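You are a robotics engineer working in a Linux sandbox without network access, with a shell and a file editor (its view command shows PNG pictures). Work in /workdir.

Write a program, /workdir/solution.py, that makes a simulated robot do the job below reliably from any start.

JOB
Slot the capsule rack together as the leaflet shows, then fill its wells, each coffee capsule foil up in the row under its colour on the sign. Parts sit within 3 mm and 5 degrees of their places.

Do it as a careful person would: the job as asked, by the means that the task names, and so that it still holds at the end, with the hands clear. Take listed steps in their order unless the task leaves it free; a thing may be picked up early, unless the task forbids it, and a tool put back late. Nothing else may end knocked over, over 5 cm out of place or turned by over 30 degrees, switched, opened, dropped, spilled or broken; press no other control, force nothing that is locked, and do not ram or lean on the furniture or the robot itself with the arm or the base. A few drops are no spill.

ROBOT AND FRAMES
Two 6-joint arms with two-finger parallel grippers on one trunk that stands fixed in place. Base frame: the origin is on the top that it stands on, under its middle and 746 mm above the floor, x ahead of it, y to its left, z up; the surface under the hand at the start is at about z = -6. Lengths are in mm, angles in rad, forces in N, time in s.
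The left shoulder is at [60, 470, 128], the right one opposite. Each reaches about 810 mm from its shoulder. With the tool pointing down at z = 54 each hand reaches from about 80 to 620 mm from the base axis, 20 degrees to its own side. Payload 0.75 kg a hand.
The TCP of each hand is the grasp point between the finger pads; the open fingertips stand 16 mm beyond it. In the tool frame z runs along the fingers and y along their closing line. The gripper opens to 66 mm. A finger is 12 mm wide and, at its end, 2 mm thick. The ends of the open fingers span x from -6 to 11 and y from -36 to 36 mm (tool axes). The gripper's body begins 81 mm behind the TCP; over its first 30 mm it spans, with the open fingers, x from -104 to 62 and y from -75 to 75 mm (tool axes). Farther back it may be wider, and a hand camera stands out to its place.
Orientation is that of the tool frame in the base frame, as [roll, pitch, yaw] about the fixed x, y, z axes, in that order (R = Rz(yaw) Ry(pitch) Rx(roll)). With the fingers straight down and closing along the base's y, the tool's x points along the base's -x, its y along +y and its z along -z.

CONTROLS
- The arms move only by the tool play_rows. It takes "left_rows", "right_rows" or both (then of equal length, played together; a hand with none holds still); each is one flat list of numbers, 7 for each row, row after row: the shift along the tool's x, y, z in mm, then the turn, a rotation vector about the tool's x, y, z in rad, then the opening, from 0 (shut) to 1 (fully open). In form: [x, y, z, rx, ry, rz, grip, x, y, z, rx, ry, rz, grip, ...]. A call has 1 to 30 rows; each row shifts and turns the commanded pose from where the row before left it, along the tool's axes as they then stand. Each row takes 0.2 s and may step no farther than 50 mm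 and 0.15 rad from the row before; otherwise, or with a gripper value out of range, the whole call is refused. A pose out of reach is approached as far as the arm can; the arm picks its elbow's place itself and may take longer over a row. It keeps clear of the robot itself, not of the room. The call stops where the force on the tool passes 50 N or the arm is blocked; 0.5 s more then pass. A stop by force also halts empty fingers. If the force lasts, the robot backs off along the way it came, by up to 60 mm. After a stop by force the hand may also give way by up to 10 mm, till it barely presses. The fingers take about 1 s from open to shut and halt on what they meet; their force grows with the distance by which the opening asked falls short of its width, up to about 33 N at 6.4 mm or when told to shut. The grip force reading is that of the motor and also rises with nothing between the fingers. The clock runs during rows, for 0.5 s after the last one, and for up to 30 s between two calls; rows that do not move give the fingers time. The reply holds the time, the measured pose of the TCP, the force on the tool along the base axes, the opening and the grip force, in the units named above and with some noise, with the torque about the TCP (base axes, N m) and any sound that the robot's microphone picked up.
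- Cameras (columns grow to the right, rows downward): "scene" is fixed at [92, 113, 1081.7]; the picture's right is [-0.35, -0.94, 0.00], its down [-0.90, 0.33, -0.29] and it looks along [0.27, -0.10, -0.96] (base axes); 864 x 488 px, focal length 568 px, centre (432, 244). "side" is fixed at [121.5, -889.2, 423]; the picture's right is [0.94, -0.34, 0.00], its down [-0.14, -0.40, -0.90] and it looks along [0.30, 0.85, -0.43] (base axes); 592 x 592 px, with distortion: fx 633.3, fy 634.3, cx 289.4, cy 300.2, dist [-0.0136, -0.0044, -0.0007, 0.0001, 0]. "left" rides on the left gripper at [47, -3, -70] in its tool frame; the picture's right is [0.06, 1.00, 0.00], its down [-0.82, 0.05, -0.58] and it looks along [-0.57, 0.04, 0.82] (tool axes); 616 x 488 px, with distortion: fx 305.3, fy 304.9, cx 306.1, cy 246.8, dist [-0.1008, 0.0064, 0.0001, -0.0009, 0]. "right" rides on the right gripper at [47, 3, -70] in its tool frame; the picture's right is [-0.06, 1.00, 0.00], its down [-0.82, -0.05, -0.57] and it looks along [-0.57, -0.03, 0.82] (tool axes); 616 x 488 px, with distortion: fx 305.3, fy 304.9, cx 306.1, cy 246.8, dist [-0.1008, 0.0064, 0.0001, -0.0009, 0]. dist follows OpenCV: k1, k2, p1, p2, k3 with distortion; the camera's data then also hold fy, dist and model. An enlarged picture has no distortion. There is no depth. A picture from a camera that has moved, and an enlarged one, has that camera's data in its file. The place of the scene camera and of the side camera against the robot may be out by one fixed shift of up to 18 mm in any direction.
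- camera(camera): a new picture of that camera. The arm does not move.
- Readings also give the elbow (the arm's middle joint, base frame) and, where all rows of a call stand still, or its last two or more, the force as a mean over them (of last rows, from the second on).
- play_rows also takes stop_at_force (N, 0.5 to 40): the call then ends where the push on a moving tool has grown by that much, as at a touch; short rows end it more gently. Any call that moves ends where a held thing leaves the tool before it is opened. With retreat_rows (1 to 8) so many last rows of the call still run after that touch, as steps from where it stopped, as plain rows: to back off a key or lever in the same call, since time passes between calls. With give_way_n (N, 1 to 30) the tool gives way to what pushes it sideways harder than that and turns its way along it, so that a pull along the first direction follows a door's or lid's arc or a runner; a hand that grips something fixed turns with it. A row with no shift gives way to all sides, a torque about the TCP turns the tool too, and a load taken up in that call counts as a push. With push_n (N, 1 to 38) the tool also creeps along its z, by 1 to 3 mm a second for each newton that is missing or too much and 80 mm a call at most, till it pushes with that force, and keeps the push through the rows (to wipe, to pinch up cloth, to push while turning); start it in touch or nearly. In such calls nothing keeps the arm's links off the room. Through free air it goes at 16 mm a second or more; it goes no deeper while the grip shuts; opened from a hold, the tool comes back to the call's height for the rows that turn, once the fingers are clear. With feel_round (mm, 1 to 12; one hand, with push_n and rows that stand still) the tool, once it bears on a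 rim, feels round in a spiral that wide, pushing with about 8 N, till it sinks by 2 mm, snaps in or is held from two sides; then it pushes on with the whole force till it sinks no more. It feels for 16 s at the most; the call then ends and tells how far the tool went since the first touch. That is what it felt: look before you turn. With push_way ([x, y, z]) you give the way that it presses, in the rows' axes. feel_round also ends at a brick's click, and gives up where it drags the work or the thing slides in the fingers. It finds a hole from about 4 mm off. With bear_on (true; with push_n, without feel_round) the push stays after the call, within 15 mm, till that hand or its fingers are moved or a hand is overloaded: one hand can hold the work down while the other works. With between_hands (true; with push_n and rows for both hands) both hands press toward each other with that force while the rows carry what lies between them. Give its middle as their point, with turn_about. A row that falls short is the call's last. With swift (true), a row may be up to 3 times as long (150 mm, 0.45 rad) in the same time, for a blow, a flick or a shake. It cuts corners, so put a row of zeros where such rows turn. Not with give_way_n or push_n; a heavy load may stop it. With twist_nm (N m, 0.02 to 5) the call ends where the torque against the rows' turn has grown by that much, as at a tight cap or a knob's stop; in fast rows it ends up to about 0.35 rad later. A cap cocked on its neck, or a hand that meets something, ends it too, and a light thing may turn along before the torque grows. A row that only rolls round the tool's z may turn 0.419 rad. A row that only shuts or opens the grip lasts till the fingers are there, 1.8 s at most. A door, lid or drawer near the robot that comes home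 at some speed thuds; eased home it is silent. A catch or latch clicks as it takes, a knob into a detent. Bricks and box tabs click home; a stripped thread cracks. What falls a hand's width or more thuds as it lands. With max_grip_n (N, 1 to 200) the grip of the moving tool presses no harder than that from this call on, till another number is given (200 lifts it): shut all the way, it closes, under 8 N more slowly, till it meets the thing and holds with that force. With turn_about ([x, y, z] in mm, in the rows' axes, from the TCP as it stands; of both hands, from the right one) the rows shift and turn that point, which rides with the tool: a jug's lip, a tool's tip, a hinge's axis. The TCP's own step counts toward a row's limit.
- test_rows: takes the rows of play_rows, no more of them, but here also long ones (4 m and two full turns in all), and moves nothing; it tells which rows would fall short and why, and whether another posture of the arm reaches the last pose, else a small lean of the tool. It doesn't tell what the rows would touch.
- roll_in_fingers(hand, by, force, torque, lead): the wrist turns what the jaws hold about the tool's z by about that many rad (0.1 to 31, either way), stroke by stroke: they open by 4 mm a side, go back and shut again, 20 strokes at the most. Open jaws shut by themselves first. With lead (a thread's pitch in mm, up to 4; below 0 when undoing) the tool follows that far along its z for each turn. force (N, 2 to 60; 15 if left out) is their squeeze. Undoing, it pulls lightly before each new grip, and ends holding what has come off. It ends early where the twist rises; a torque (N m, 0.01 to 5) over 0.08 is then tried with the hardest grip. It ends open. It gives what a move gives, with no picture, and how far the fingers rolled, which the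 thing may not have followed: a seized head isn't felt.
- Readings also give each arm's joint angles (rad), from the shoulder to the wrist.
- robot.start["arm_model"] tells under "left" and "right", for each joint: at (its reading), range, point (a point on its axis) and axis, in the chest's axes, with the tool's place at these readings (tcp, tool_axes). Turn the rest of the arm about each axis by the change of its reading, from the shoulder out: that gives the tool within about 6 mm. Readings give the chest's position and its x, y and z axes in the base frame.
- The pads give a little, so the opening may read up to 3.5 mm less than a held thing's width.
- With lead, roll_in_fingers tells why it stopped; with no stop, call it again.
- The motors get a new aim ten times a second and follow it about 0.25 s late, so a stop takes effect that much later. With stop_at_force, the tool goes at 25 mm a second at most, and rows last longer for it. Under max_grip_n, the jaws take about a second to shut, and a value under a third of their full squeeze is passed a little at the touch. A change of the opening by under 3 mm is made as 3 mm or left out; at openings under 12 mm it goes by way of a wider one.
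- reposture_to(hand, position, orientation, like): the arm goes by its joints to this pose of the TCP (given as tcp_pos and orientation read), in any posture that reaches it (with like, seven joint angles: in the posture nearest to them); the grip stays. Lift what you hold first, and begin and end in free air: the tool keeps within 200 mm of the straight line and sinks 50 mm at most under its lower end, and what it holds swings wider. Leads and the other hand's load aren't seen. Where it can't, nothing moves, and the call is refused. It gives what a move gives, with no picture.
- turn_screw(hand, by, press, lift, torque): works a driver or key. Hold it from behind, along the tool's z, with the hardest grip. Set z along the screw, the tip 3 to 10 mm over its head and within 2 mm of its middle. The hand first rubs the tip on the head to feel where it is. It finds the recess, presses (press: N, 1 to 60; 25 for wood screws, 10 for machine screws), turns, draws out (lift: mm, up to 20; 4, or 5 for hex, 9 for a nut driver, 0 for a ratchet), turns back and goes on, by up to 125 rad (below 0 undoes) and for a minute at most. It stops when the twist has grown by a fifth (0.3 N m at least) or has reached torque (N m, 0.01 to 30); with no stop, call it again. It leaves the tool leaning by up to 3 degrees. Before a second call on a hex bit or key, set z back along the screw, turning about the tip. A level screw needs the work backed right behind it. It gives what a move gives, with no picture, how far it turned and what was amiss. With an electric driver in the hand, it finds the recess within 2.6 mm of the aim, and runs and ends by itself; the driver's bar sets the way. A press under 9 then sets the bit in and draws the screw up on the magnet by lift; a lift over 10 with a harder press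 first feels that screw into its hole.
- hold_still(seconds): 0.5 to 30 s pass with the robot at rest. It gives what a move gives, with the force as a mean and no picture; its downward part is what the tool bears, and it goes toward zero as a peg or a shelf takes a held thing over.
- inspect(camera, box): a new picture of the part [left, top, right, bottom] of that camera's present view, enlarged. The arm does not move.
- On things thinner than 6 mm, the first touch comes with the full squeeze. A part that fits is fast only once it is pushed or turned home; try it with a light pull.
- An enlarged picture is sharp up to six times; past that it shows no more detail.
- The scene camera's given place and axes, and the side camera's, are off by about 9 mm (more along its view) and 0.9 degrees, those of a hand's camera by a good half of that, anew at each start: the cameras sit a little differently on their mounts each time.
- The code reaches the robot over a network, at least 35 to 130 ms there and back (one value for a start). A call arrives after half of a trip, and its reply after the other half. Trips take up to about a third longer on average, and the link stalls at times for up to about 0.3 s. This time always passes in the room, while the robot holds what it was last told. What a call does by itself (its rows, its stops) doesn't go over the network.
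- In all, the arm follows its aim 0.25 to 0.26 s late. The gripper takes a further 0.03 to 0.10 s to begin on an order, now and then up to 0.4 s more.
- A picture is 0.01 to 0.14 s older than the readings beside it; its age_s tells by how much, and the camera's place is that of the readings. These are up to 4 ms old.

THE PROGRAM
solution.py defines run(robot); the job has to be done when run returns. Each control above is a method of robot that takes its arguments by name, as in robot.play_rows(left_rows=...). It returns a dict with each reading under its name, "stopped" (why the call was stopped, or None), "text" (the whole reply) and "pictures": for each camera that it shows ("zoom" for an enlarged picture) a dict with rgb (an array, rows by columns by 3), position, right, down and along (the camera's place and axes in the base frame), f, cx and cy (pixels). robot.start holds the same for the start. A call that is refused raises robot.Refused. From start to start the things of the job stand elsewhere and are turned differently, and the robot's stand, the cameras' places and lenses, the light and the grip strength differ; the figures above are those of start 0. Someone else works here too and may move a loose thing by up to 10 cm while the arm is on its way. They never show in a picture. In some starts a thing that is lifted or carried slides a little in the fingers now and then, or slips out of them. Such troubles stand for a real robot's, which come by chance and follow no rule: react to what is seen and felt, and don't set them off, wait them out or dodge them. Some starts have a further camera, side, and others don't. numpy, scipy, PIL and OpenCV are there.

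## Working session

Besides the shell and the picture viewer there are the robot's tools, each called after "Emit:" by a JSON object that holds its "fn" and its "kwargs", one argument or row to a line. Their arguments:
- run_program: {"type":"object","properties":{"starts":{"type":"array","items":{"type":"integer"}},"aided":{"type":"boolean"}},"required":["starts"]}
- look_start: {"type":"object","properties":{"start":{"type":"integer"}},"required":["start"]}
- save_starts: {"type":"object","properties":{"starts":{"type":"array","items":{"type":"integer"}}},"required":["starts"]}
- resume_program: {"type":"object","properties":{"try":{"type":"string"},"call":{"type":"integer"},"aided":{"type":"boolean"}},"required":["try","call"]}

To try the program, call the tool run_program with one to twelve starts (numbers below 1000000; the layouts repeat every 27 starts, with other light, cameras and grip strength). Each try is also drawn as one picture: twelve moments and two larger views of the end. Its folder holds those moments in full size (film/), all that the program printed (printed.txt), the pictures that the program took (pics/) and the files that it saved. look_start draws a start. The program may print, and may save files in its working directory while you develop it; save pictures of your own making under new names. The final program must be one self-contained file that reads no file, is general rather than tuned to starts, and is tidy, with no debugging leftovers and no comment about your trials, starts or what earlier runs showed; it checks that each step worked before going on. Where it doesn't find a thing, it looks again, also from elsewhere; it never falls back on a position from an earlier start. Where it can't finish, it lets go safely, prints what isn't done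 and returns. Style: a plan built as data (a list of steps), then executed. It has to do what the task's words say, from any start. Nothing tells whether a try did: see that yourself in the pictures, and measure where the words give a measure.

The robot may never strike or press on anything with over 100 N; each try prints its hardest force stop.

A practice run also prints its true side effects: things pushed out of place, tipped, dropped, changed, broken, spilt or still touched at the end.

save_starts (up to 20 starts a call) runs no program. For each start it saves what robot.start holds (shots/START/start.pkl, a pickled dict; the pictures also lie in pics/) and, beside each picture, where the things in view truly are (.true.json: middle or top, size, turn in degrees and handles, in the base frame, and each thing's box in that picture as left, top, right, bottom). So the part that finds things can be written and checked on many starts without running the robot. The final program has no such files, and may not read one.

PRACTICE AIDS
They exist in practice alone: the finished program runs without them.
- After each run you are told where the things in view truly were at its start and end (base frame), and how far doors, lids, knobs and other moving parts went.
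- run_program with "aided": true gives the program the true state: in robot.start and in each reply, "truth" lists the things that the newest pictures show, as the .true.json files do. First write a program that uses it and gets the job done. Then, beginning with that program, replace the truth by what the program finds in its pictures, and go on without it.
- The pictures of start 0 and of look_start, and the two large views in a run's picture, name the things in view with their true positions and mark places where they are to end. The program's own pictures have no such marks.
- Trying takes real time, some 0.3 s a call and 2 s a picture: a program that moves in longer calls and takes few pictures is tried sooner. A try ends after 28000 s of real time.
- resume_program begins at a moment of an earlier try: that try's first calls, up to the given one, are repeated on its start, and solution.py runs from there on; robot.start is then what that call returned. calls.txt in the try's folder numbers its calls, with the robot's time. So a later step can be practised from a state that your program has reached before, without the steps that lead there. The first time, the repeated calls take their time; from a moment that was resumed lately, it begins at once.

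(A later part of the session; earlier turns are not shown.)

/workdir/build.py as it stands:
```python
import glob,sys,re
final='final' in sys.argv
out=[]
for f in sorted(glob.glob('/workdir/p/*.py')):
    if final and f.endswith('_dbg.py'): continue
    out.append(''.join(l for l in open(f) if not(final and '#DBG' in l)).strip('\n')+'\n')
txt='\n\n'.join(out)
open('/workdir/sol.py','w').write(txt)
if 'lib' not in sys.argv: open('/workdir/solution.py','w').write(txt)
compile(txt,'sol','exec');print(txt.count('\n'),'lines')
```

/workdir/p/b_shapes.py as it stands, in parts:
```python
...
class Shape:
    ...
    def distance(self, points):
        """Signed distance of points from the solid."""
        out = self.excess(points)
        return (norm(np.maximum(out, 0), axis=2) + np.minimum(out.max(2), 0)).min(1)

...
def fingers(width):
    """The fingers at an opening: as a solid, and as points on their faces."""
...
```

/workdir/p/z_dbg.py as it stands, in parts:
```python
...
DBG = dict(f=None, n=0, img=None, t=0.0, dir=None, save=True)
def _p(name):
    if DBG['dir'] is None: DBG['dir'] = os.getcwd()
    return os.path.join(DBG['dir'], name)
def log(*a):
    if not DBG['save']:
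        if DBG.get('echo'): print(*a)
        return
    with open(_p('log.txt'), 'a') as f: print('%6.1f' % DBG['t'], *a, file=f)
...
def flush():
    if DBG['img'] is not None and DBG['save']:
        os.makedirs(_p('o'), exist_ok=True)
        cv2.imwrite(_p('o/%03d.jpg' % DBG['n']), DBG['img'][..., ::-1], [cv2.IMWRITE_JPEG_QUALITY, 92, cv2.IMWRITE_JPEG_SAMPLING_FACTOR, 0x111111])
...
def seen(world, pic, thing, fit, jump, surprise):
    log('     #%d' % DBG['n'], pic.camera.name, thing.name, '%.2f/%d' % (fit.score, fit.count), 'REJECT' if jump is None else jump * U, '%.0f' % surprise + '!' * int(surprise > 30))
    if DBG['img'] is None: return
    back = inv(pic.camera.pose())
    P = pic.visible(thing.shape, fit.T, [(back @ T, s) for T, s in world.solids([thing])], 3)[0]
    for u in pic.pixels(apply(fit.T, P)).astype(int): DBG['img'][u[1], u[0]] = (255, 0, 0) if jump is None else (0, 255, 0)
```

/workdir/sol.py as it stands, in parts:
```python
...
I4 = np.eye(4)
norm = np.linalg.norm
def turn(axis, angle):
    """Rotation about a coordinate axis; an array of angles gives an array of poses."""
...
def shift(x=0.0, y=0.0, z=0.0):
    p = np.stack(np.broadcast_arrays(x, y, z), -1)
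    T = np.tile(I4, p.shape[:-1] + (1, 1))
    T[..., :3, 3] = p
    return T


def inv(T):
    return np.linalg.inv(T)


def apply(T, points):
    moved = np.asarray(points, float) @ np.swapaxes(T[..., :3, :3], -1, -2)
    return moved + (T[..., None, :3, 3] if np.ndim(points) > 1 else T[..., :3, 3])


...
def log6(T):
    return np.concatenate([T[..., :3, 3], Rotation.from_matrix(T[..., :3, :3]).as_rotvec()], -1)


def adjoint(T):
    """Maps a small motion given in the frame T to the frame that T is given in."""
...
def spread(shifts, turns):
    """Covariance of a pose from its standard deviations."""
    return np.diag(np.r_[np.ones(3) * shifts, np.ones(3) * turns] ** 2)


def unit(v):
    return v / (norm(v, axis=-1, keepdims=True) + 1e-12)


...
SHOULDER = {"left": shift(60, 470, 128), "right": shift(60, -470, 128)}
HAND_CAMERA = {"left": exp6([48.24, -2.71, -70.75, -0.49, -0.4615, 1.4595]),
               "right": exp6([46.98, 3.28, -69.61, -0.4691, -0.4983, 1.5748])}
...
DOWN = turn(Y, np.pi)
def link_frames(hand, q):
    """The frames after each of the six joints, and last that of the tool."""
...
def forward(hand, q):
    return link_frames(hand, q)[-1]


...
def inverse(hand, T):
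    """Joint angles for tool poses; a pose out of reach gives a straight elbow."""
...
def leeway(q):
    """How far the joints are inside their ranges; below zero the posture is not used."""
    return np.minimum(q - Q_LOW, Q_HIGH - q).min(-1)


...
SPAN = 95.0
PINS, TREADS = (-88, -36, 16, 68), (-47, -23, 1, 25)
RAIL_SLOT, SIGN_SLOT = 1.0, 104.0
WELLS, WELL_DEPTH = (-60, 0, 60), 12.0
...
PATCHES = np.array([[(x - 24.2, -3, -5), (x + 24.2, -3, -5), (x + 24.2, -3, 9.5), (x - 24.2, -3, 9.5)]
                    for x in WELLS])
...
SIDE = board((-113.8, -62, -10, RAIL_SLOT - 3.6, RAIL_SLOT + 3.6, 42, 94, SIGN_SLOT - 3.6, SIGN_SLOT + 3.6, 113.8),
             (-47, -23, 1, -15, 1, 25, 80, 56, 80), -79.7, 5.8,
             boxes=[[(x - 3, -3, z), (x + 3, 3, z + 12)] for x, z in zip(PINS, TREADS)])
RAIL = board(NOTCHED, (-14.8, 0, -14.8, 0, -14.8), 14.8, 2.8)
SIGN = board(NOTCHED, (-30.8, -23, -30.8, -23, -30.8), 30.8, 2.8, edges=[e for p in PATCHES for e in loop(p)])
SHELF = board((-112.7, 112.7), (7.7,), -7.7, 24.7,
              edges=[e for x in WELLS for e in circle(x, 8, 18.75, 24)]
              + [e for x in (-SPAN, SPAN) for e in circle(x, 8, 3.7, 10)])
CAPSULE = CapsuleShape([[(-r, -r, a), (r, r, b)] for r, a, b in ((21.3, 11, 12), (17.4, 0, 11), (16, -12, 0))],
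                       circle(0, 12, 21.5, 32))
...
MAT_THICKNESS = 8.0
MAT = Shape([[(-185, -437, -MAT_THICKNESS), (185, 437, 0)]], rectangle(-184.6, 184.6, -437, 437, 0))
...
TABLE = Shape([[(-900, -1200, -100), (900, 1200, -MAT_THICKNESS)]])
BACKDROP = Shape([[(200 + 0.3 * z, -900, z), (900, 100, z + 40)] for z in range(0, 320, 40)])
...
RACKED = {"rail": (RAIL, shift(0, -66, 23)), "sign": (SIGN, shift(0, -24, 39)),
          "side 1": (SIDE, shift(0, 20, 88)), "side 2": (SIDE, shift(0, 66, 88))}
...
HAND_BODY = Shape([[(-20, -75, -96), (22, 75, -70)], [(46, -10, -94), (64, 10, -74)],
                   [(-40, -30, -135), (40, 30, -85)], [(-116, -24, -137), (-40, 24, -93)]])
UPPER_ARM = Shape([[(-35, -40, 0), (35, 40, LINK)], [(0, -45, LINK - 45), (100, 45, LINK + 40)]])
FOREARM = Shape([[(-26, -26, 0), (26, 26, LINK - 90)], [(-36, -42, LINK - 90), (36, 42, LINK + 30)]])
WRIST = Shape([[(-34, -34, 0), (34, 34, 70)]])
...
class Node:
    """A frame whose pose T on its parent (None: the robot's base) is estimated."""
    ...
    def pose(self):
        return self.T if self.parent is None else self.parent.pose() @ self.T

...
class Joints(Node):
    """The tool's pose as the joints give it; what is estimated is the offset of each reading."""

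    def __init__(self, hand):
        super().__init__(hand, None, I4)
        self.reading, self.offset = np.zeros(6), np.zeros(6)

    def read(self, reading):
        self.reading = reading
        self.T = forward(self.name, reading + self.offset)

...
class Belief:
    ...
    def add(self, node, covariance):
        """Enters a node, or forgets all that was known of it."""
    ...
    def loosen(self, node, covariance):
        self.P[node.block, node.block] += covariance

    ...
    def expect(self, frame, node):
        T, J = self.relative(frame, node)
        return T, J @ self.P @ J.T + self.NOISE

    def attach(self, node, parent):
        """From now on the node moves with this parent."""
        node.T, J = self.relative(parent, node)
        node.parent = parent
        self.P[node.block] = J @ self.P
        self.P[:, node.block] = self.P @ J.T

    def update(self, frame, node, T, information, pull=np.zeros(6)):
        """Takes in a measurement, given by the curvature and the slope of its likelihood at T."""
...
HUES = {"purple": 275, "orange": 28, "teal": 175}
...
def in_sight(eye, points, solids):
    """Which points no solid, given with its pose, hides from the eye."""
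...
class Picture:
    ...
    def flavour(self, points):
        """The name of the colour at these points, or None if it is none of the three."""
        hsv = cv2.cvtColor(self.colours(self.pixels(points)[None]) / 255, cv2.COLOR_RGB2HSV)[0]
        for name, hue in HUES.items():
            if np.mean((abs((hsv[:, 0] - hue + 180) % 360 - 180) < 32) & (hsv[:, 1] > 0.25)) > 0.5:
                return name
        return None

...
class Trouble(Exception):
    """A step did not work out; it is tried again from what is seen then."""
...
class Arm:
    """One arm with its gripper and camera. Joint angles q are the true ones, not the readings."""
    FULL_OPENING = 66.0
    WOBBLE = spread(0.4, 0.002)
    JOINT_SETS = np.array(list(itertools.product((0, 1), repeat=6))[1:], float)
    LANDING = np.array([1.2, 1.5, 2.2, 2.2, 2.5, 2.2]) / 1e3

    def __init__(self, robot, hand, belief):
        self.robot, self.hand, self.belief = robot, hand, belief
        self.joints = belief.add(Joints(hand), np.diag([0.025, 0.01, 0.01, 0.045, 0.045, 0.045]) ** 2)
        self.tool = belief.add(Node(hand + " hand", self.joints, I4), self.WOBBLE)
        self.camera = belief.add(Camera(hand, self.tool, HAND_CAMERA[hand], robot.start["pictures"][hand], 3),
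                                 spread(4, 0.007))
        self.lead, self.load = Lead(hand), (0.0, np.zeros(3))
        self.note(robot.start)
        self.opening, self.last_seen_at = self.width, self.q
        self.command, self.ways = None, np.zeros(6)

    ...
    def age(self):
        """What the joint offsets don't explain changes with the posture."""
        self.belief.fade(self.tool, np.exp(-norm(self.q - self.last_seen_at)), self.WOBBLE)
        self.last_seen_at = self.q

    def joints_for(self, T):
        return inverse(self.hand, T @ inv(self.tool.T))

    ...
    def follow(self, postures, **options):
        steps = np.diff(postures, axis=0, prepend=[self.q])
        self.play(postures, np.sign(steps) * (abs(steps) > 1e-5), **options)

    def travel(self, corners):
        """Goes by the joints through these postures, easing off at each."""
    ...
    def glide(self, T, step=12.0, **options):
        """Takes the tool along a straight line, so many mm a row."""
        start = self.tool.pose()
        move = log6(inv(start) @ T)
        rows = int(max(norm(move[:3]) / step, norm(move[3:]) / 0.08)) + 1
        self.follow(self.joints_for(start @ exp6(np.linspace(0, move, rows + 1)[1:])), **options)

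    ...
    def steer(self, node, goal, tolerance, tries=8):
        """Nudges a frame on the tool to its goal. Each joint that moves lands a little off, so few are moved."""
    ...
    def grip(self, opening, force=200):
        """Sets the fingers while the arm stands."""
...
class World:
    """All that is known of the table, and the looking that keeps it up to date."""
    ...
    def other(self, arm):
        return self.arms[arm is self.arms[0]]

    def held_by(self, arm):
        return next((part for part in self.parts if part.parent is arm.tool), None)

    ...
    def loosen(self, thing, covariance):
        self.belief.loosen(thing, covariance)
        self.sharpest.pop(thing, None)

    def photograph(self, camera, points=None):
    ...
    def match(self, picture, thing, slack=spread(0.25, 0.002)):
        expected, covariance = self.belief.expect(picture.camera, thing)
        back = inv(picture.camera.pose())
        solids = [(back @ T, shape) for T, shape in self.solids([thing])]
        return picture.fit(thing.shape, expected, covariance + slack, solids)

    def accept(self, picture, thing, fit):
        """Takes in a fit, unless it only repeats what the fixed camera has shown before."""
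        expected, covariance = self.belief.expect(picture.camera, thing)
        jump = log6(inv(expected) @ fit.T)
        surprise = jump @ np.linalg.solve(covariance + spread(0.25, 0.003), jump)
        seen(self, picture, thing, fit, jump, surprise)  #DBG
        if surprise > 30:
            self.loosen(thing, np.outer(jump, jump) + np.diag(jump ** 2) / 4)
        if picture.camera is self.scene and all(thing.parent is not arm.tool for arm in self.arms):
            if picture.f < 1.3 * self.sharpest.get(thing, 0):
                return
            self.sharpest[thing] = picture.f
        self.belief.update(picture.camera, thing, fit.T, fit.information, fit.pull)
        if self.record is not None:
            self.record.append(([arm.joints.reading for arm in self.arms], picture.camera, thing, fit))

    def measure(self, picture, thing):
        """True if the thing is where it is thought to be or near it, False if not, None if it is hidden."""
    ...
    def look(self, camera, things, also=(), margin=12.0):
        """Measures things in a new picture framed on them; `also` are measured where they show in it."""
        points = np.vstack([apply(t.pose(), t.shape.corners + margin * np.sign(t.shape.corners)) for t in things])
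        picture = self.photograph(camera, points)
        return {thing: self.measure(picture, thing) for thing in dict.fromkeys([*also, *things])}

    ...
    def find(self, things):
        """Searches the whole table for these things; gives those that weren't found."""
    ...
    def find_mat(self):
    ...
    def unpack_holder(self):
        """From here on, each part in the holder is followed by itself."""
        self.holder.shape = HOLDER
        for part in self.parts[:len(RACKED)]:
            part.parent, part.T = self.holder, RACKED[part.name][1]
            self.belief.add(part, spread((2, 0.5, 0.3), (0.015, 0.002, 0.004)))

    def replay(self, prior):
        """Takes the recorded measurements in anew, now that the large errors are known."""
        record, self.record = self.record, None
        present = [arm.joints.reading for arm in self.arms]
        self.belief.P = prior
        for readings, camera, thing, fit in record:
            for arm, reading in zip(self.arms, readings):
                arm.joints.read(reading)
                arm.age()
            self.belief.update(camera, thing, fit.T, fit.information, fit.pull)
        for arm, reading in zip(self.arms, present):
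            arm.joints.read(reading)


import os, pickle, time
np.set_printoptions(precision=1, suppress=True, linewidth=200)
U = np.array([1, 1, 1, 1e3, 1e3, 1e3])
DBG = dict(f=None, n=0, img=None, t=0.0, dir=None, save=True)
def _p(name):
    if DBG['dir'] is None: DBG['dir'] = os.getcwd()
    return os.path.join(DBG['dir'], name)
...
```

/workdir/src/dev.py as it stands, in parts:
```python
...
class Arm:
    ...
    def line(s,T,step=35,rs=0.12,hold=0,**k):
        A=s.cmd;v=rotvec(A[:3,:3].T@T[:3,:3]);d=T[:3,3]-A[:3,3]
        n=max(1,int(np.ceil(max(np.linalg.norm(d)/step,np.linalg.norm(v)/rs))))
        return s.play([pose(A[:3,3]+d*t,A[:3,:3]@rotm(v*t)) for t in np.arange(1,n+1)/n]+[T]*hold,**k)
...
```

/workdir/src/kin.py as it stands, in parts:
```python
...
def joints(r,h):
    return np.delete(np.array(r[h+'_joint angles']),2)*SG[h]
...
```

View /workdir/v/a.png

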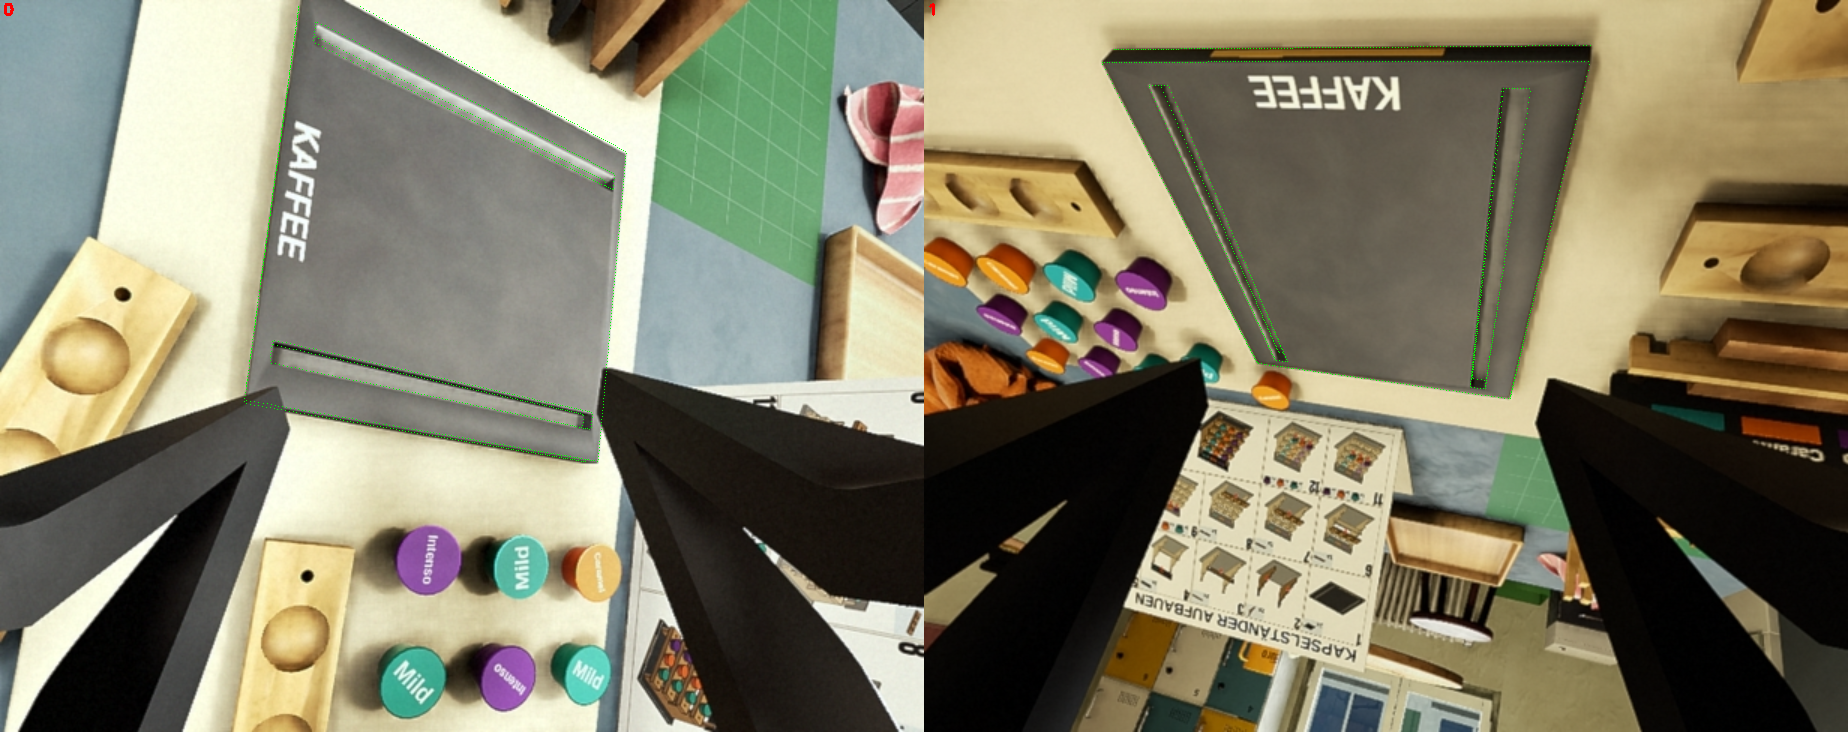

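```bash
cd /workdir && python - <<'E'
import re
def sub(f,a,b):
    s=open(f).read();assert s.count(a)==1,(f,a,s.count(a));open(f,'w').write(s.replace(a,b))
open('ed.py','w').write('''def sub(f,a,b):
    import glob
    f=glob.glob('/workdir/p/'+f+'_*.py')[0]
    s=open(f).read();assert s.count(a)==1,(f,a,s.count(a));open(f,'w').write(s.replace(a,b))
def cut(f,a,b,new):
    """replace from the start of a up to (not including) b"""
    import glob
    f=glob.glob('/workdir/p/'+f+'_*.py')[0]
    s=open(f).read();assert s.count(a)==1,(f,a,s.count(a));i=s.index(a);j=s.index(b,i+1) if b else len(s);open(f,'w').write(s[:i]+new+s[j:])
''')
from ed import sub,cut
sub('c','''    def __init__(self, hand):
        super().__init__(hand, None, I4)''','''    def __init__(self, hand, base):
        super().__init__(hand, base, I4)''')
sub('e','''        self.joints = belief.add(Joints(hand), np.diag([0.025, 0.01, 0.01, 0.045, 0.045, 0.045]) ** 2)''','''        base = belief.add(Node(hand + " base", None, I4), spread(3, 0.005))
        self.joints = belief.add(Joints(hand, base), np.diag([0.02, 0.008, 0.008, 0.05, 0.05, 0.05]) ** 2)''')
sub('e','WOBBLE = spread(0.4, 0.002)','WOBBLE = spread(0.6, 0.0025)')
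sub('e','spread(4, 0.007))','spread((4, 4, 9), 0.007))')
sub('f','''for T, shape in self.solids([thing])]''','''for T, shape in self.solids([thing])
                  if shape is not HAND_BODY or norm((back @ T)[:3, 3]) > 120]''')
cut('f','        if surprise > 30:','        if picture.camera is self.scene and','''        if surprise > 30:
            if picture.camera is not self.scene:
                slip = adjoint(inv(picture.camera.parent.pose()) @ thing.pose()) @ jump
                self.belief.loosen(picture.camera.parent, np.outer(slip, slip) / (4 + norm(slip) ** 2))
            if self.record is None:
                jump *= (1, 1, 0, 0, 0, 1) if thing in (self.foot, self.holder) else 1
                self.loosen(thing, np.outer(jump, jump) + np.diag(jump ** 2) / 4)
''')
sub('f','picture.camera, thing, fit))','picture, thing))\n            picture.maps.clear()')
cut('f','    def replay(self, prior):',None,'''    def replay(self, prior):
        """Measures the recorded pictures anew and takes them in again, now that the large errors are known."""
        def stand(readings):
            for arm, reading in zip(self.arms, readings):
                arm.joints.read(reading)
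                arm.age()

        record, self.record, fits = self.record, None, []
        present = [arm.joints.reading for arm in self.arms]
        for readings, picture, thing in record:
            stand(readings)
            fits.append(self.match(picture, thing, spread(0.7, 0.004)))
            picture.maps.clear()
        self.belief.P = prior
        for (readings, picture, thing), fit in zip(record, fits):
            stand(readings)
            if fit.score > self.MATCH:
                self.belief.update(picture.camera, thing, fit.T, fit.information, fit.pull)
        stand(present)
''')
sub('z','''[(back @ T, s) for T, s in world.solids([thing])]''','''[(back @ T, s) for T, s in world.solids([thing]) if s is not HAND_BODY or norm((back @ T)[:3, 3]) > 120]''')
E
cat > p/g_planner.py <<'E'
# ------------------------------------------------------------------------------------ grasps

class Handling:
    """How a kind of part is gripped and fitted."""

    def __init__(self, grasps, turns, width, slack, force, mass, entry, tolerance):
        self.grasps, self.costs = (np.array(column) for column in zip(*grasps))
        self.symmetries = turn(Z, np.arange(turns) * 2 * np.pi / turns)
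        self.width, self.opening, self.force, self.mass = width, width + slack, force, mass
        self.entry, self.tolerance = entry, np.array(tolerance)


def pinch(point, depth, yaw, lean):
    """The tool's pose on a part: the fingertips reach so deep past the point, and lean about their closing line."""
    return shift(*point) @ turn(Z, yaw) @ turn(Y, lean) @ DOWN @ shift(-2.5, 0, depth - 17)


def board_grasps(points, balance, depth):
    return [(pinch((x, 0, z), depth, yaw, lean), lean ** 2 + ((x - balance) / 35) ** 2)
            for x, z in points for yaw in (0, np.pi) for lean in np.radians(range(-60, 61, 10))]


# A shelf is taken by the bridge between two wells: there is no room for a finger behind it on the rack.
SHELF_GRASPS = [(pinch((30, 0, 5.5 * abs(np.sin(lean)) - 0.5), 0, yaw, lean), 1.5 * lean ** 2)
                for yaw in (-np.pi / 2, np.pi / 2) for lean in np.radians(range(-40, 41, 10))]
CAPSULE_GRASPS = [(pinch((0, 0, 11.5), 8, 0, lean), lean ** 2) for lean in np.radians(range(-50, 51, 10))]
HANDLING = {
    SIDE: Handling(board_grasps([(-16, -33), (15, -9), (29, -9), (50, 12), (66, 15)], 29, 15), turns=1, width=12,
                   slack=16, force=200, mass=0.13, entry=10, tolerance=(0.6, 0.5, 1.3, 0.03, 0.01, 0.0045)),
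    RAIL: Handling(board_grasps([(x, 7.5) for x in (0, 22, 44)], 0, 7), turns=2, width=6,
                   slack=16, force=200, mass=0.025, entry=31, tolerance=(0.6, 0.7, 1.5, 0.04, 0.012, 0.007)),
    SIGN: Handling(board_grasps([(x, 21) for x in (-44, -22, 0, 22, 44)], 0, 15), turns=1, width=6,
                   slack=16, force=200, mass=0.06, entry=32, tolerance=(0.7, 0.7, 1.5, 0.04, 0.012, 0.007)),
    SHELF: Handling(SHELF_GRASPS, turns=2, width=24, slack=16, force=200, mass=0.09, entry=12,
                    tolerance=(0.7, 0.7, 1.5, 0.03, 0.012, 0.007)),
    CAPSULE: Handling(CAPSULE_GRASPS, turns=24, width=43, slack=11, force=9, mass=0.012, entry=WELL_DEPTH,
                      tolerance=(0.9, 0.9, 2, 0.05, 0.05, 1)),
}


def strain(q):
    """The cost of a posture: high near the ends of the joints' ranges, endless beyond them."""
    room = leeway(q)
    return np.where(room > 0.02, 0.06 / (abs(room) + 0.03) + 0.05 * q[..., 3] ** 2, np.inf)


class Holds:
    """The ways in which an arm can hold a part at one place; clearance is checked only for the likely ones."""

    def __init__(self, planner, arm, part, T):
        handling = HANDLING[part.shape]
        self.planner, self.arm, self.part, self.T = planner, arm, part, T
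        grasps, costs = handling.grasps, handling.costs
        if part.parent is arm.tool:
            grasps, costs = inv(part.T)[None], np.zeros(1)
        self.grasps = handling.symmetries @ grasps[:, None]
        self.cost = costs[:, None] / 2 + np.maximum(strain(arm.joints_for(T @ self.grasps)),
                                                    strain(arm.joints_for(shift(z=35) @ T @ self.grasps)))
        self.checked = set()

    @property
    def best(self):
        return self.cost.min(1)

    def grasp(self, k):
        return self.grasps[k, self.cost[k].argmin()]

    def settled(self, k):
        """Whether the cost of this grasp is final; if not, its clearance is added in."""
        key = k, self.cost[k].argmin()
        if key in self.checked:
            return True
        self.checked.add(key)
        room = self.planner.room_at(self.arm, self.part, self.T, self.grasps[key])
        self.cost[key] += max(2 / room - 0.3, 0) if room > 1 else np.inf
        return False


def cheapest(costs, settled):
    """The index of the lowest cost that stays so when it is checked, or None."""
    while True:
        table = costs()
        index = np.unravel_index(table.argmin(), table.shape)
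        if not np.isfinite(table[index]):
            return None
        if settled(*index):
            return index


# ----------------------------------------------------------------------------------- planner

def tucked(q):
    return np.array([q[0], -0.7, 1.75, 0, 1.8, q[5]])


class Planner:
    """Finds grasps, viewpoints and ways that keep clear of everything."""
    MARGIN = 25.0
    FAR = 45.0

    def __init__(self, world):
        self.world = world
        self.random = np.random.default_rng(0)

    def obstacles(self, without):
        mat = self.world.mat.pose()
        return self.world.solids(without) + [(mat, MAT), (mat, TABLE), (mat, BACKDROP)]

    def gap(self, points, solids):
        """For each set of points, its least distance from the solids, up to FAR."""
        gaps = np.full(points.shape[:2], self.FAR)
        low, high = points.min((0, 1)), points.max((0, 1))
        for T, shape in solids:
            corners = apply(T, shape.corners)
            a, b = corners.min(0) - self.FAR, corners.max(0) + self.FAR
            if (a < high).all() and (b > low).all():
                near = ((points > a) & (points < b)).all(2)
                gaps[near] = np.minimum(gaps[near], shape.distance(apply(inv(T), points[near])))
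        return gaps.min(1)

    def clearance(self, arm, postures, width, solids, load=None, step=22):
        """How far the arm, with a load (pose on the tool, shape), keeps from the solids and from itself."""
        _, upper, fore, _, wrist, _, tool = link_frames(arm.hand, postures)
        hand = [fingers(round(width))[1][::1 if step < 20 else 3], HAND_BODY.points(step)]
        hand = apply(tool, np.vstack(hand + ([apply(load[0], load[1].points(step))] if load else [])))
        links = apply(wrist, WRIST.points(40)), apply(fore, FOREARM.points(45)), apply(upper, UPPER_ARM.corners[1::2])
        gaps = self.gap(np.concatenate([hand, *links], 1), solids)
        for frame, shape in ((upper, UPPER_ARM), (fore, FOREARM)):
            own = shape.distance(apply(inv(frame), hand[:, ::3]).reshape(-1, 3)).reshape(len(hand), -1)
            gaps = np.minimum(gaps, 4 * own.min(1))
        return gaps

    def way_up(self, arm, T, width, solids, load=None):
        """How far the tool has to rise from T to be in the clear, or None if it can't."""
        lifts = np.array([30, 42, 55, 70, 90, 115, 145, 180])
        postures = arm.joints_for(shift(z=lifts) @ T)
        reach = np.cumprod(leeway(postures) > 0).sum()
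        if reach:
            gaps = np.minimum(self.clearance(arm, postures[:reach], width, solids, load), 19)
            if gaps.max() > 11:
                return lifts[gaps.argmax()]
        return None

    def room_at(self, arm, part, T, grasp):
        """The least clearance of the hand in taking or leaving the part at T."""
        opening = HANDLING[part.shape].opening
        solids, itself = self.obstacles([part, *self.world.arms]), [(T, part.shape)]
        empty = self.way_up(arm, T @ grasp, opening, solids + itself)
        laden = empty and self.way_up(arm, T @ grasp, opening, solids, (inv(grasp), part.shape))
        if not laden:
            return 0.0
        tools = shift(z=np.linspace(0, max(empty, laden), 5)[:-1]) @ T @ grasp
        return min(self.clearance(arm, arm.joints_for(tools), opening, solids, step=12).min(),
                   self.gap(apply(tools, HAND_BODY.points(12)), solids + itself).min() - 4)

    def route(self, arm, goal):
        """Postures that lead to the goal, directly or over the top, or None."""
        part, start = self.world.held_by(arm), arm.q
        solids, load = self.obstacles([arm, part]), part and (part.T, part.shape)
        width, ends = max(arm.width, arm.opening), np.array([start, goal])
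        at_ends, places = self.clearance(arm, ends, width, solids, load), forward(arm.hand, ends)[:, :3, 3]

        @functools.cache
        def free(a, b):
            postures = np.linspace(a, b, 2 + int(length([a, b]) / 18))
            away = norm(forward(arm.hand, postures)[:, None, :3, 3] - places, axis=2)
            needed = np.minimum((at_ends - 3 + 0.15 * away).min(1), self.MARGIN)
            return (self.clearance(arm, postures, width, solids, load) >= needed).all()

        def length(corners):
            return norm(np.diff(corners, axis=0) * (500, 500, 400, 180, 220, 120), axis=1).sum()

        def raised(q):
            higher = [q - (0, a, 0, 0, 0, 0) for a in (0.12, 0.3)] + [(q + tucked(q)) / 2, tucked(q)]
            higher += list(inverse(arm.hand, shift(z=[50, 120, 200]) @ forward(arm.hand, q)))
            return [[]] + [[tuple(p)] for p in higher if leeway(p) > 0]

        ways = [[tuple(start), *a, *b, tuple(goal)] for a in raised(start) for b in raised(goal)]
        ways += [[*way[:2], tuple(tucked(start)), tuple(tucked(goal)), *way[2:]] for way in ways if len(way) == 4]
        for way in sorted(ways, key=lambda way: length(way) + 40 * len(way)):
            if all(free(*leg) for leg in sorted(itertools.pairwise(way), key=length)):
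                return np.array(way[1:])
        return None

    def vantages(self, arm, points, distances, facing=None, extra=()):
        """Postures from which the arm's camera sees the points, with the share of them that it sees."""
        count, uniform = 4000, self.random.uniform
        cameras = (shift(*points.mean(0)) @ turn(Z, uniform(-np.pi, np.pi, count)) @ turn(Y, uniform(0.25, 1.15, count))
                   @ shift(z=uniform(*distances, count)) @ DOWN @ turn(Z, uniform(-np.pi, np.pi, count)) @ turn(X, -0.4))
        postures = arm.joints_for(cameras @ inv(arm.camera.T))
        usable = leeway(postures) > 0.1
        if facing is not None:
            usable &= unit(cameras[:, :3, 3] - points.mean(0)) @ facing > 0.4
        solids = self.world.solids([arm]) + list(extra)
        some = np.flatnonzero(usable)[:120]
        if not len(some):
            return []
        some = some[self.clearance(arm, postures[some], 66, self.obstacles([arm]) + list(extra)) > 40][:60]
        found = []
        for q, camera in zip(postures[some], cameras[some]):
            eye, local = camera[:3, 3], apply(inv(camera), points)
            framed = (abs(local[:, :2]) < local[:, 2:] * (1.1, 0.85)).all(1)
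            clear = in_sight(eye, points + 3 * unit(eye - points), solids + arm.solids(q, 66)[:1])
            found.append((q, np.mean(framed & clear)))
        return found

    def direct(self, arms, part, here, there):
        """The best (cost, arm, grasp) for one arm to bring the part from here to there, or None."""
        found = []
        for arm in arms:
            ends = [Holds(self, arm, part, T) for T in ([there] if part.parent is arm.tool else [there, here])]
            index = cheapest(lambda: sum(end.best for end in ends), lambda k: all(end.settled(k) for end in ends))
            if index:
                found.append((sum(end.best[index] for end in ends), arm, ends[-1].grasp(*index)))
        return min(found, key=lambda option: option[0], default=None)

    def handover(self, giver, part, there):
        """(cost, giver's grasp, taker's grasp, the part's pose in the air) for passing it on, or None."""
        taker, handling = self.world.other(giver), HANDLING[part.shape]
        give, take = Holds(self, giver, part, part.pose()), Holds(self, taker, part, there)
        if part.parent is giver.tool:
            give.cost[:], give.checked = 0, {(0, 0)}
        pairs, meetings = np.zeros((len(give.cost), *take.cost.shape)), {}
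        fingers_solid, finger_points = fingers(handling.opening)
        hand = apply(shift(z=[0, -25, -50]), np.vstack([finger_points[::3], HAND_BODY.points(22)]))

        def settled(i, j, s):
            a, b = give.grasp(i), take.grasps[j, s]
            if all(self.gap(hand, [(T, fingers_solid), (T, HAND_BODY)]).min() > 12 for T in (inv(a) @ b, inv(b) @ a)):
                if not (give.settled(i) and take.settled(j)):
                    return False
                meetings[i, j, s] = self.meeting(part, {giver: a, taker: b})
            pairs[i, j, s] = np.inf if meetings.get((i, j, s)) is None else 0
            return not pairs[i, j, s]

        index = cheapest(lambda: give.best[:, None, None] + take.best[:, None] + pairs, settled)
        return index and (give.best[index[0]] + take.best[index[1]], give.grasp(index[0]), take.grasps[index[1:]],
                          meetings[index])

    def meeting(self, part, grasps):
        """A pose in the air at which both arms can hold the part, or None."""
        x, y, z, yaw = np.mgrid[220:381:80, -80:81:80, 170:331:80, 0:6.28:0.26].reshape(4, -1)
        poses = shift(x, y, z) @ turn(Z, yaw)
        postures = {arm: arm.joints_for(poses[:, None] @ grasp @ shift(z=[0, -60])) for arm, grasp in grasps.items()}
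        cost = sum(strain(q).max(1) for q in postures.values()) + z / 2000
        solids = self.obstacles([part, *grasps])
        for k in np.argsort(cost)[:min(np.isfinite(cost).sum(), 40)]:
            if all(self.clearance(arm, q[k], 40, solids, (inv(grasps[arm]), part.shape)).min() > self.MARGIN
                   for arm, q in postures.items()):
                (a, qa), (b, qb) = postures.items()
                if self.clearance(a, qa[k], 40, b.solids(qb[k, 0])[2:]).min() > self.MARGIN:
                    return poses[k]
        return None

    def free_places(self, part):
        """Level, empty places to put the part down, those between the arms first."""
        x, y, yaw = np.mgrid[-330:150:12, -330:331:30, 0:(0.1 if part.shape is CAPSULE else 3.1):np.pi / 4].reshape(3, -1)
        poses, mat = shift(x, y, -part.shape.bounds[0, Z]) @ turn(Z, yaw), self.world.mat.pose()
        inside = apply(poses, part.shape.corners)[..., X] - MAT.bounds[0, X]
        poses[inside.max(1) < 0, Z, 3] -= MAT_THICKNESS
        poses = mat @ poses[(inside.min(1) > 6) | (inside.max(1) < -12)]
        gaps = self.gap(apply(poses, part.shape.points(30)), self.world.solids([part, *self.world.arms]))
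        reach = np.max([norm(poses[:, :2, 3] - T[:2, 3], axis=1) for T in SHOULDER.values()], 0)
        places = []
        for k in np.argsort(reach + abs(poses[:, X, 3] - 200) / 2 - gaps):
            if gaps[k] > 22 and poses[k, X, 3] > 90 and all(norm(poses[k, :2, 3] - T[:2, 3]) > 40 for T in places):
                places.append(poses[k])
        return places[:20]

    def stopover(self, arms, part, there):
        """(cost, arm, grasp, place) for putting the part down where it can be taken on to there, or None."""
        for place in self.free_places(part):
            first = self.direct(arms, part, part.pose(), place)
            if first:
                second = self.direct(self.world.arms, Node(part.name, None, I4, part.shape), place, there)
                if second:
                    return first[0] + second[0], *first[1:], place
        return None
E
cat > p/h_skills.py <<'E'
# ------------------------------------------------------------------------------------ skills

class Worker:
    """Carries out the steps of the plan."""

    def __init__(self, robot):
        self.world = World(robot)
        self.planner = Planner(self.world)
        self.belief, self.arms = self.world.belief, self.world.arms
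        self.seated = {"foot": self.world.foot}
        self.columns = None

    def move(self, arm, goal):
        way = self.planner.route(arm, goal)
        if way is None:
            raise Trouble(f"there is no clear way for the {arm.hand} arm")
        arm.travel(way)

    def rest_posture(self, arm):
        return tucked([0.9 if arm.hand == "left" else -0.9, 0, 0, 0, 0, 0])

    def park(self, arm):
        if abs(arm.q - self.rest_posture(arm)).max() > 0.15:
            self.move(arm, self.rest_posture(arm))

    def clear_view(self):
        for arm in self.arms:
            arm.travel([arm.q - (0, 0.25, 0, 0, 0, 0), tucked(arm.q), self.rest_posture(arm)])

    def survey(self):
        world = self.world
        missing = world.find([world.foot, world.holder])
        if not missing:
            world.find_mat()
            missing = world.find(world.parts[len(RACKED):])
        if missing:
            raise Trouble("not found: " + ", ".join(thing.name for thing in missing))

    def calibrate(self):
        """Each hand looks at the foot and at a part on its side, from postures that differ much."""
        world, prior = self.world, self.belief.P.copy()
        world.record = []
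        for arm in self.arms:
            shelves = [part for part in world.things if part.shape is SHELF]
            near = min([world.holder] + shelves, key=lambda t: norm(t.pose()[:2, 3] - SHOULDER[arm.hand][:2, 3] - (400, 0)))
            visited = [arm.q]
            for thing, count in ((world.foot, 6), (near, 2)):
                views = self.planner.vantages(arm, apply(thing.pose(), thing.shape.corners[1::2]), (200, 340))
                most = max((share for _, share in views), default=0)
                views = [q for q, share in views if share >= 0.7 * most]
                for _ in range(min(count, len(views))):
                    visited.append(max(views, key=lambda q: norm((visited - q) * (2, 2, 2, 1.5, 1.5, 0.7), axis=1).min()))
                    self.move(arm, visited[-1])
                    world.look(arm.camera, [thing], margin=45 if len(visited) < 4 else 15)
            self.park(arm)
        world.replay(prior)
        world.unpack_holder()
        dump(world)  #DBG

    def watch(self, arm, points, facing=None, extra=()):
        """Brings the arm's camera to where it sees these points well; False if there is no such place."""
        arm.opening = arm.FULL_OPENING
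        for distances in ((170, 270), (250, 420)):
            views = self.planner.vantages(arm, points, distances, facing, extra)
            for q, share in sorted(views, key=lambda view: 0.02 * norm(view[0] - arm.q) - view[1])[:4]:
                way = self.planner.route(arm, q) if share > 0.35 else None
                if way is not None:
                    arm.travel(way)
                    return True
        return False

    def read_sign(self):
        sign = self.seated["sign"]
        spots = np.array([np.linspace(p.mean(0) - (18, 0, 0), p.mean(0) + (18, 0, 0), 12) for p in PATCHES])
        for arm in self.arms:
            if self.watch(arm, apply(sign.pose(), np.vstack(spots)), -sign.pose()[:3, Y]):
                picture = self.world.photograph(arm.camera, apply(sign.pose(), 1.2 * SIGN.corners))
                self.world.measure(picture, sign)
                colours = [picture.flavour(apply(inv(arm.camera.pose()) @ sign.pose(), row)) for row in spots]
                log("sign", colours)  #DBG
                if set(colours) == set(HUES):
                    self.columns = colours
                    return
                self.park(arm)
        raise Trouble("the sign couldn't be read")

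    def above(self, arm, T):
        """The tool's pose straight above T that is in the clear."""
        part = self.world.held_by(arm)
        lift = self.planner.way_up(arm, T, max(arm.opening, arm.width if part else 0),
                                   self.planner.obstacles([part, *self.arms]), part and (part.T, part.shape))
        return shift(z=lift or 30) @ T

    def close_on(self, arm, part, grasp):
        handling = HANDLING[part.shape]
        arm.grip(0, handling.force)
        if abs(arm.width - handling.width) > 5:
            arm.grip(handling.opening)
            raise Trouble(f"the fingers missed the {part.name}")
        on_part = adjoint(grasp)
        self.world.loosen(part, on_part @ spread((0.7, 1.2, 0.5), (0.02, 0.02, 0.015)) @ on_part.T)
        self.belief.attach(part, arm.tool)
        arm.load = (handling.mass, part.T[:3, 3])

    def let_go(self, arm, part, support):
        self.belief.attach(part, support)
        arm.load = (0.0, np.zeros(3))
        arm.grip(HANDLING[part.shape].opening - 3)
        self.world.loosen(part, spread(1, (0.03, 0.03 if part.shape is CAPSULE else 0.01, 0.01)))

    def pick(self, arm, part, grasp):
        log("PICK", arm.hand, part.name, log6(grasp @ DOWN) * U)  #DBG
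        world, planned = self.world, part.pose()
        self.park(world.other(arm))
        arm.opening = HANDLING[part.shape].opening
        self.move(arm, arm.joints_for(self.above(arm, planned @ grasp)))
        if not world.look(arm.camera, [part]) [part] or norm((part.pose() - planned)[:3, 3]) > 8:
            raise Trouble(f"the {part.name} isn't where it was")
        over = shift(z=14 if part.shape in (SHELF, CAPSULE) else 20)
        arm.glide(over @ part.pose() @ grasp)
        world.look(arm.camera, [part])
        tolerance = np.array([1.2, 1, 1.5, 0.03, 0.03, 0.02])
        arm.steer(arm.tool, over @ part.pose() @ grasp, 1.5 * tolerance, 3)
        arm.glide(shift(z=1) @ part.pose() @ grasp, 6)
        arm.steer(arm.tool, part.pose() @ grasp, tolerance, 4)
        self.close_on(arm, part, grasp)
        top = self.above(arm, arm.tool.pose())
        arm.glide(top, 6)
        self.check_hold(arm, part)

    def check_hold(self, arm, part):
        if abs(arm.width - HANDLING[part.shape].width) > 5:
            raise Trouble(f"the {part.name} has left the fingers")
        on_part = adjoint(inv(part.T))
        self.world.loosen(part, on_part @ spread((0.7, 0.2, 0.7), (0.01, 0.03, 0.005)) @ on_part.T)
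        self.world.look(arm.camera, [part])
        log("   in hand", log6(inv(part.T) @ DOWN) * U)  #DBG

    def aim(self, arm, part, T):
        """Of the poses in which the part looks like T, the one that suits the arm best."""
        found = self.planner.direct([arm], part, None, T)
        if not found:
            raise Trouble(f"the {arm.hand} arm can't bring the {part.name} to its place")
        return found[2] @ part.T

    def put_down(self, arm, part, place):
        log("PUT", arm.hand, part.name, place[:3, 3])  #DBG
        place = place @ self.aim(arm, part, place)
        self.move(arm, arm.joints_for(self.above(arm, place @ inv(part.T))))
        self.check_hold(arm, part)
        arm.glide(shift(z=6) @ place @ inv(part.T))
        arm.glide(shift(z=-2.5) @ place @ inv(part.T), 3, free=False)
        self.let_go(arm, part, self.world.ground)
        arm.glide(self.above(arm, arm.tool.pose()), 8)
        self.world.look(arm.camera, [part])

    def hand_over(self, giver, part, grasp, meeting):
        log("HANDOVER", giver.hand, part.name, log6(grasp @ DOWN) * U, log6(meeting) * U)  #DBG
        taker = self.world.other(giver)
        self.move(giver, giver.joints_for(meeting @ inv(part.T)))
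        self.check_hold(giver, part)
        self.world.look(self.world.scene, [part])
        taker.opening = HANDLING[part.shape].opening
        self.move(taker, taker.joints_for(part.pose() @ grasp @ shift(z=-60)))
        for back in (35, 0):
            self.world.look(taker.camera, [part])
            taker.glide(part.pose() @ grasp @ shift(z=-back), 8)
            taker.steer(taker.tool, part.pose() @ grasp @ shift(z=-back), np.array([2, 1, 2, 0.03, 0.04, 0.02]), 4)
        self.close_on(taker, part, grasp)
        giver.load = (0.0, np.zeros(3))
        giver.grip(HANDLING[part.shape].opening)
        giver.glide(giver.tool.pose() @ shift(z=-60), 10)
        self.park(giver)
        self.check_hold(taker, part)

    def insert(self, arm, part, support, seat, guides):
        """Lowers the held part into its seat, watching it against the parts that guide it."""
        log("INSERT", arm.hand, part.name)  #DBG
        world, handling, helper = self.world, HANDLING[part.shape], self.world.other(arm)
        symmetry = self.aim(arm, part, seat())
        sole = Node("sole", part, shift(z=part.shape.bounds[0, Z]))
        cameras = [arm.camera, world.scene]

        def goal(height):
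            return shift(z=height) @ seat() @ symmetry

        def observe():
            for camera in cameras:
                world.look(camera, [part], guides, margin=30)
            log("   off", log6(inv(goal(0) @ sole.T) @ sole.pose()) * U, "+-", np.sqrt(np.diag(self.belief.expect(support, part)[1])) * U)  #DBG

        self.move(arm, arm.joints_for(self.above(arm, goal(0) @ inv(part.T))))
        self.check_hold(arm, part)
        if part.shape is not CAPSULE:
            rim = part.shape.points(22)
            rim = apply(goal(handling.entry + 3), rim[rim[:, Z] < rim[:, Z].min() + 1])
            if self.watch(helper, rim, extra=arm.solids(arm.joints_for(goal(0) @ inv(part.T)))):
                cameras.append(helper.camera)
        for _ in range(4):
            observe()
            arm.glide(goal(handling.entry + 5) @ inv(part.T), 6)
            observe()
            # The first millimetres are made by the shoulder alone, as that lands the truest.
            swing = np.cross(link_frames(arm.hand, arm.q)[0][:3, Y], (sole.pose() - SHOULDER[arm.hand])[:3, 3])
            ahead = shift(*swing[:2] * 3.5 / swing[Z])
            arm.steer(sole, ahead @ goal(handling.entry + 3) @ sole.T, handling.tolerance, 12)
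            observe()  #DBG
            arm.follow([arm.q - (0, depth / swing[Z], 0, 0, 0, 0) for depth in (3, 5, 7)], free=False)
            log("   dip", log6(inv(goal(0) @ sole.T) @ sole.pose()) * U)  #DBG
            arm.glide(goal(-3) @ inv(part.T), 3, free=False)
            log("   down", log6(inv(goal(0) @ sole.T) @ sole.pose()) * U)  #DBG
            self.check_hold(arm, part)
            observe()
            if abs(apply(part.pose(), part.shape.corners) - apply(goal(0), part.shape.corners))[:, Z].max() < 3:
                break
            arm.glide(goal(handling.entry + 8) @ inv(part.T), 4)
        else:
            raise Trouble(f"the {part.name} doesn't go in")
        self.let_go(arm, part, support)
        arm.glide(self.above(arm, arm.tool.pose()), 6)
        observe()

    def bring(self, part, support, seat, guides):
        """Takes the part to its seat, by way of the other hand or of a stopover where one arm can't."""
        planner = self.planner
        for _ in range(5):
            holder = [arm for arm in self.arms if part.parent is arm.tool]
            direct = planner.direct(holder or self.arms, part, part.pose(), seat())
            if direct and holder:
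                return self.insert(holder[0], part, support, seat, guides)
            if direct:
                self.pick(direct[1], part, direct[2])
            elif part.shape in (SHELF, CAPSULE):
                found = planner.stopover(holder or self.arms, part, seat())
                if not found:
                    break
                if holder:
                    self.put_down(found[1], part, found[3])
                else:
                    self.pick(found[1], part, found[2])
            else:
                options = [(*option, arm) for arm in holder or self.arms if (option := planner.handover(arm, part, seat()))]
                if not options:
                    break
                _, first, second, meeting, giver = min(options, key=lambda option: option[0])
                if holder:
                    self.hand_over(giver, part, second, meeting)
                else:
                    self.pick(giver, part, first)
        raise Trouble(f"no way was found to bring the {part.name} to its place")

    def fit(self, name, shape, support, T, guides=(), column=None):
        support, guides = self.seated[support], [self.seated[guide] for guide in guides]
        colour = None if column is None else self.columns[column]
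        loose = [part for part in self.world.things
                 if part.shape is shape and part.colour == colour and part not in self.seated.values()]

        def seat():
            return support.pose() @ T

        part = min(loose, key=lambda part: (self.planner.direct(self.arms, part, part.pose(), seat()) or [99])[0])
        self.bring(part, support, seat, [support, *guides])
        self.seated[name] = part
E
cat > p/i_plan.py <<'E'
# -------------------------------------------------------------------------------------- plan

def make_plan():
    """The leaflet's steps as (what it is, the worker's method, its arguments)."""
    level, sides = 77.0, ("left side", "right side")
    rows = list(zip(("top", "second", "third", "bottom"), PINS[::-1], TREADS[::-1]))
    parts = [(name, SIDE, "foot", shift(x, 0, level) @ turn(Z, np.pi / 2)) for name, x in zip(sides, (-SPAN, SPAN))]
    parts += [("rail", RAIL, "foot", shift(0, RAIL_SLOT, level - 15), sides),
              ("sign", SIGN, "foot", shift(0, SIGN_SLOT, level + 79), sides)]
    parts += [(f"{row} shelf", SHELF, "foot", shift(0, y, level + z + 8), sides) for row, y, z in rows]
    capsules = [(f"capsule {k + 1} of the {row} shelf", CAPSULE, f"{row} shelf", shift(x, 0, 20 - WELL_DEPTH), (), k)
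                for row, _, _ in rows for k, x in enumerate(WELLS)]
    return ([("clear the view", Worker.clear_view, ()), ("find the parts", Worker.survey, ()),
             ("calibrate the arms", Worker.calibrate, ())]
            + [("fit the " + step[0], Worker.fit, step) for step in parts]
            + [("read the sign", Worker.read_sign, ())]
            + [("put in " + step[0], Worker.fit, step) for step in capsules])


def run(robot):
    worker, plan = Worker(robot), make_plan()
    plan = plan[:OPT.get("steps", 99)]  #DBG
    for k, (title, action, arguments) in enumerate(plan):
        log("=====", title, "cpu %.0f" % time.process_time())  #DBG
        try:
            action(worker, *arguments)
        except Trouble as trouble:
            print("Not done:", title, trouble)
            break
    flush()  #DBG
E
cat >> p/z_dbg.py <<'E'
import json
OPT = json.load(open('/workdir/opt.json'))
cv2.setNumThreads(1)
def dump(world):
    for a in world.arms: log('CAL', a.hand, a.joints.offset * 1e3, log6(inv(HAND_CAMERA[a.hand]) @ a.camera.T) * U, log6(a.joints.parent.T) * U)
    if DBG['save']: pickle.dump({t.name: t.pose() for t in world.things + [world.mat]}, open(_p('layout.pkl'), 'wb'))
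E
echo '{"steps":3}' > opt.json; python build.py
```

```text
1658 lines
```

Emit:
{"fn": "run_program", "kwargs": {
  "starts": [3]
}}

```text
start 3: the program ran to its end; ended at 107 s after 54 calls; force stops 0; side effects: none; picture: runs/008_start3/film.png
truly, at the start (base frame, mm): slate foot middle [332.0, 24.0, 7.0], turned -90.0 degrees; stepped side middle [503.0, 333.0, 88.0], turned -90.0 degrees; stepped side middle [457.0, 333.0, 88.0], turned -90.0 degrees; cross rail middle [371.0, 334.0, 23.0], turned -90.0 degrees; flavour sign middle [413.0, 333.0, 39.0], turned -90.0 degrees; capsule shelf middle [297.0, 334.0, 8.0], turned -89.0 degrees; coffee capsule middle [363.0, -171.0, 12.0], turned -90.0 degrees; coffee capsule middle [363.0, -319.0, 12.0], turned 4.0 degrees; coffee capsule middle [363.0, -245.0, 12.0], turned -43.0 degrees; capsule shelf middle [92.0, 235.0, 4.0], turned -55.0 degrees; coffee capsule middle [431.0, -246.0, 12.0], turned 145.0 degrees; coffee capsule middle [499.0, -172.0, 12.0], turned -74.0 degrees; coffee capsule middle [431.0, -172.0, 12.0], turned 98.0 degrees; capsule shelf middle [291.0, -281.0, 8.0], turned -91.0 degrees; coffee capsule middle [431.0, -394.0, 12.0], turned -121.0 degrees; coffee capsule middle [312.0, -451.0, 8.0], turned 109.0 degrees
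truly, at the end (base frame, mm): slate foot middle [332.0, 24.0, 7.0], turned -90.0 degrees; stepped side middle [503.0, 333.0, 88.0], turned -90.0 degrees; stepped side middle [457.0, 333.0, 88.0], turned -90.0 degrees; cross rail middle [371.0, 334.0, 23.0], turned -90.0 degrees; flavour sign middle [413.0, 333.0, 39.0], turned -90.0 degrees; capsule shelf middle [297.0, 334.0, 8.0], turned -89.0 degrees; coffee capsule middle [363.0, -171.0, 12.0], turned -90.0 degrees; coffee capsule middle [363.0, -319.0, 12.0], turned 4.0 degrees; coffee capsule middle [363.0, -245.0, 12.0], turned -43.0 degrees; capsule shelf middle [92.0, 235.0, 4.0], turned -55.0 degrees; coffee capsule middle [431.0, -246.0, 12.0], turned 145.0 degrees; coffee capsule middle [499.0, -172.0, 12.0], turned -74.0 degrees; coffee capsule middle [431.0, -172.0, 12.0], turned 98.0 degrees; capsule shelf middle [291.0, -281.0, 8.0], turned -91.0 degrees; coffee capsule middle [431.0, -394.0, 12.0], turned -121.0 degrees; coffee capsule middle [312.0, -451.0, 8.0], turned 109.0 degrees
Not done: calibrate the arms there is no clear way for the right arm
```

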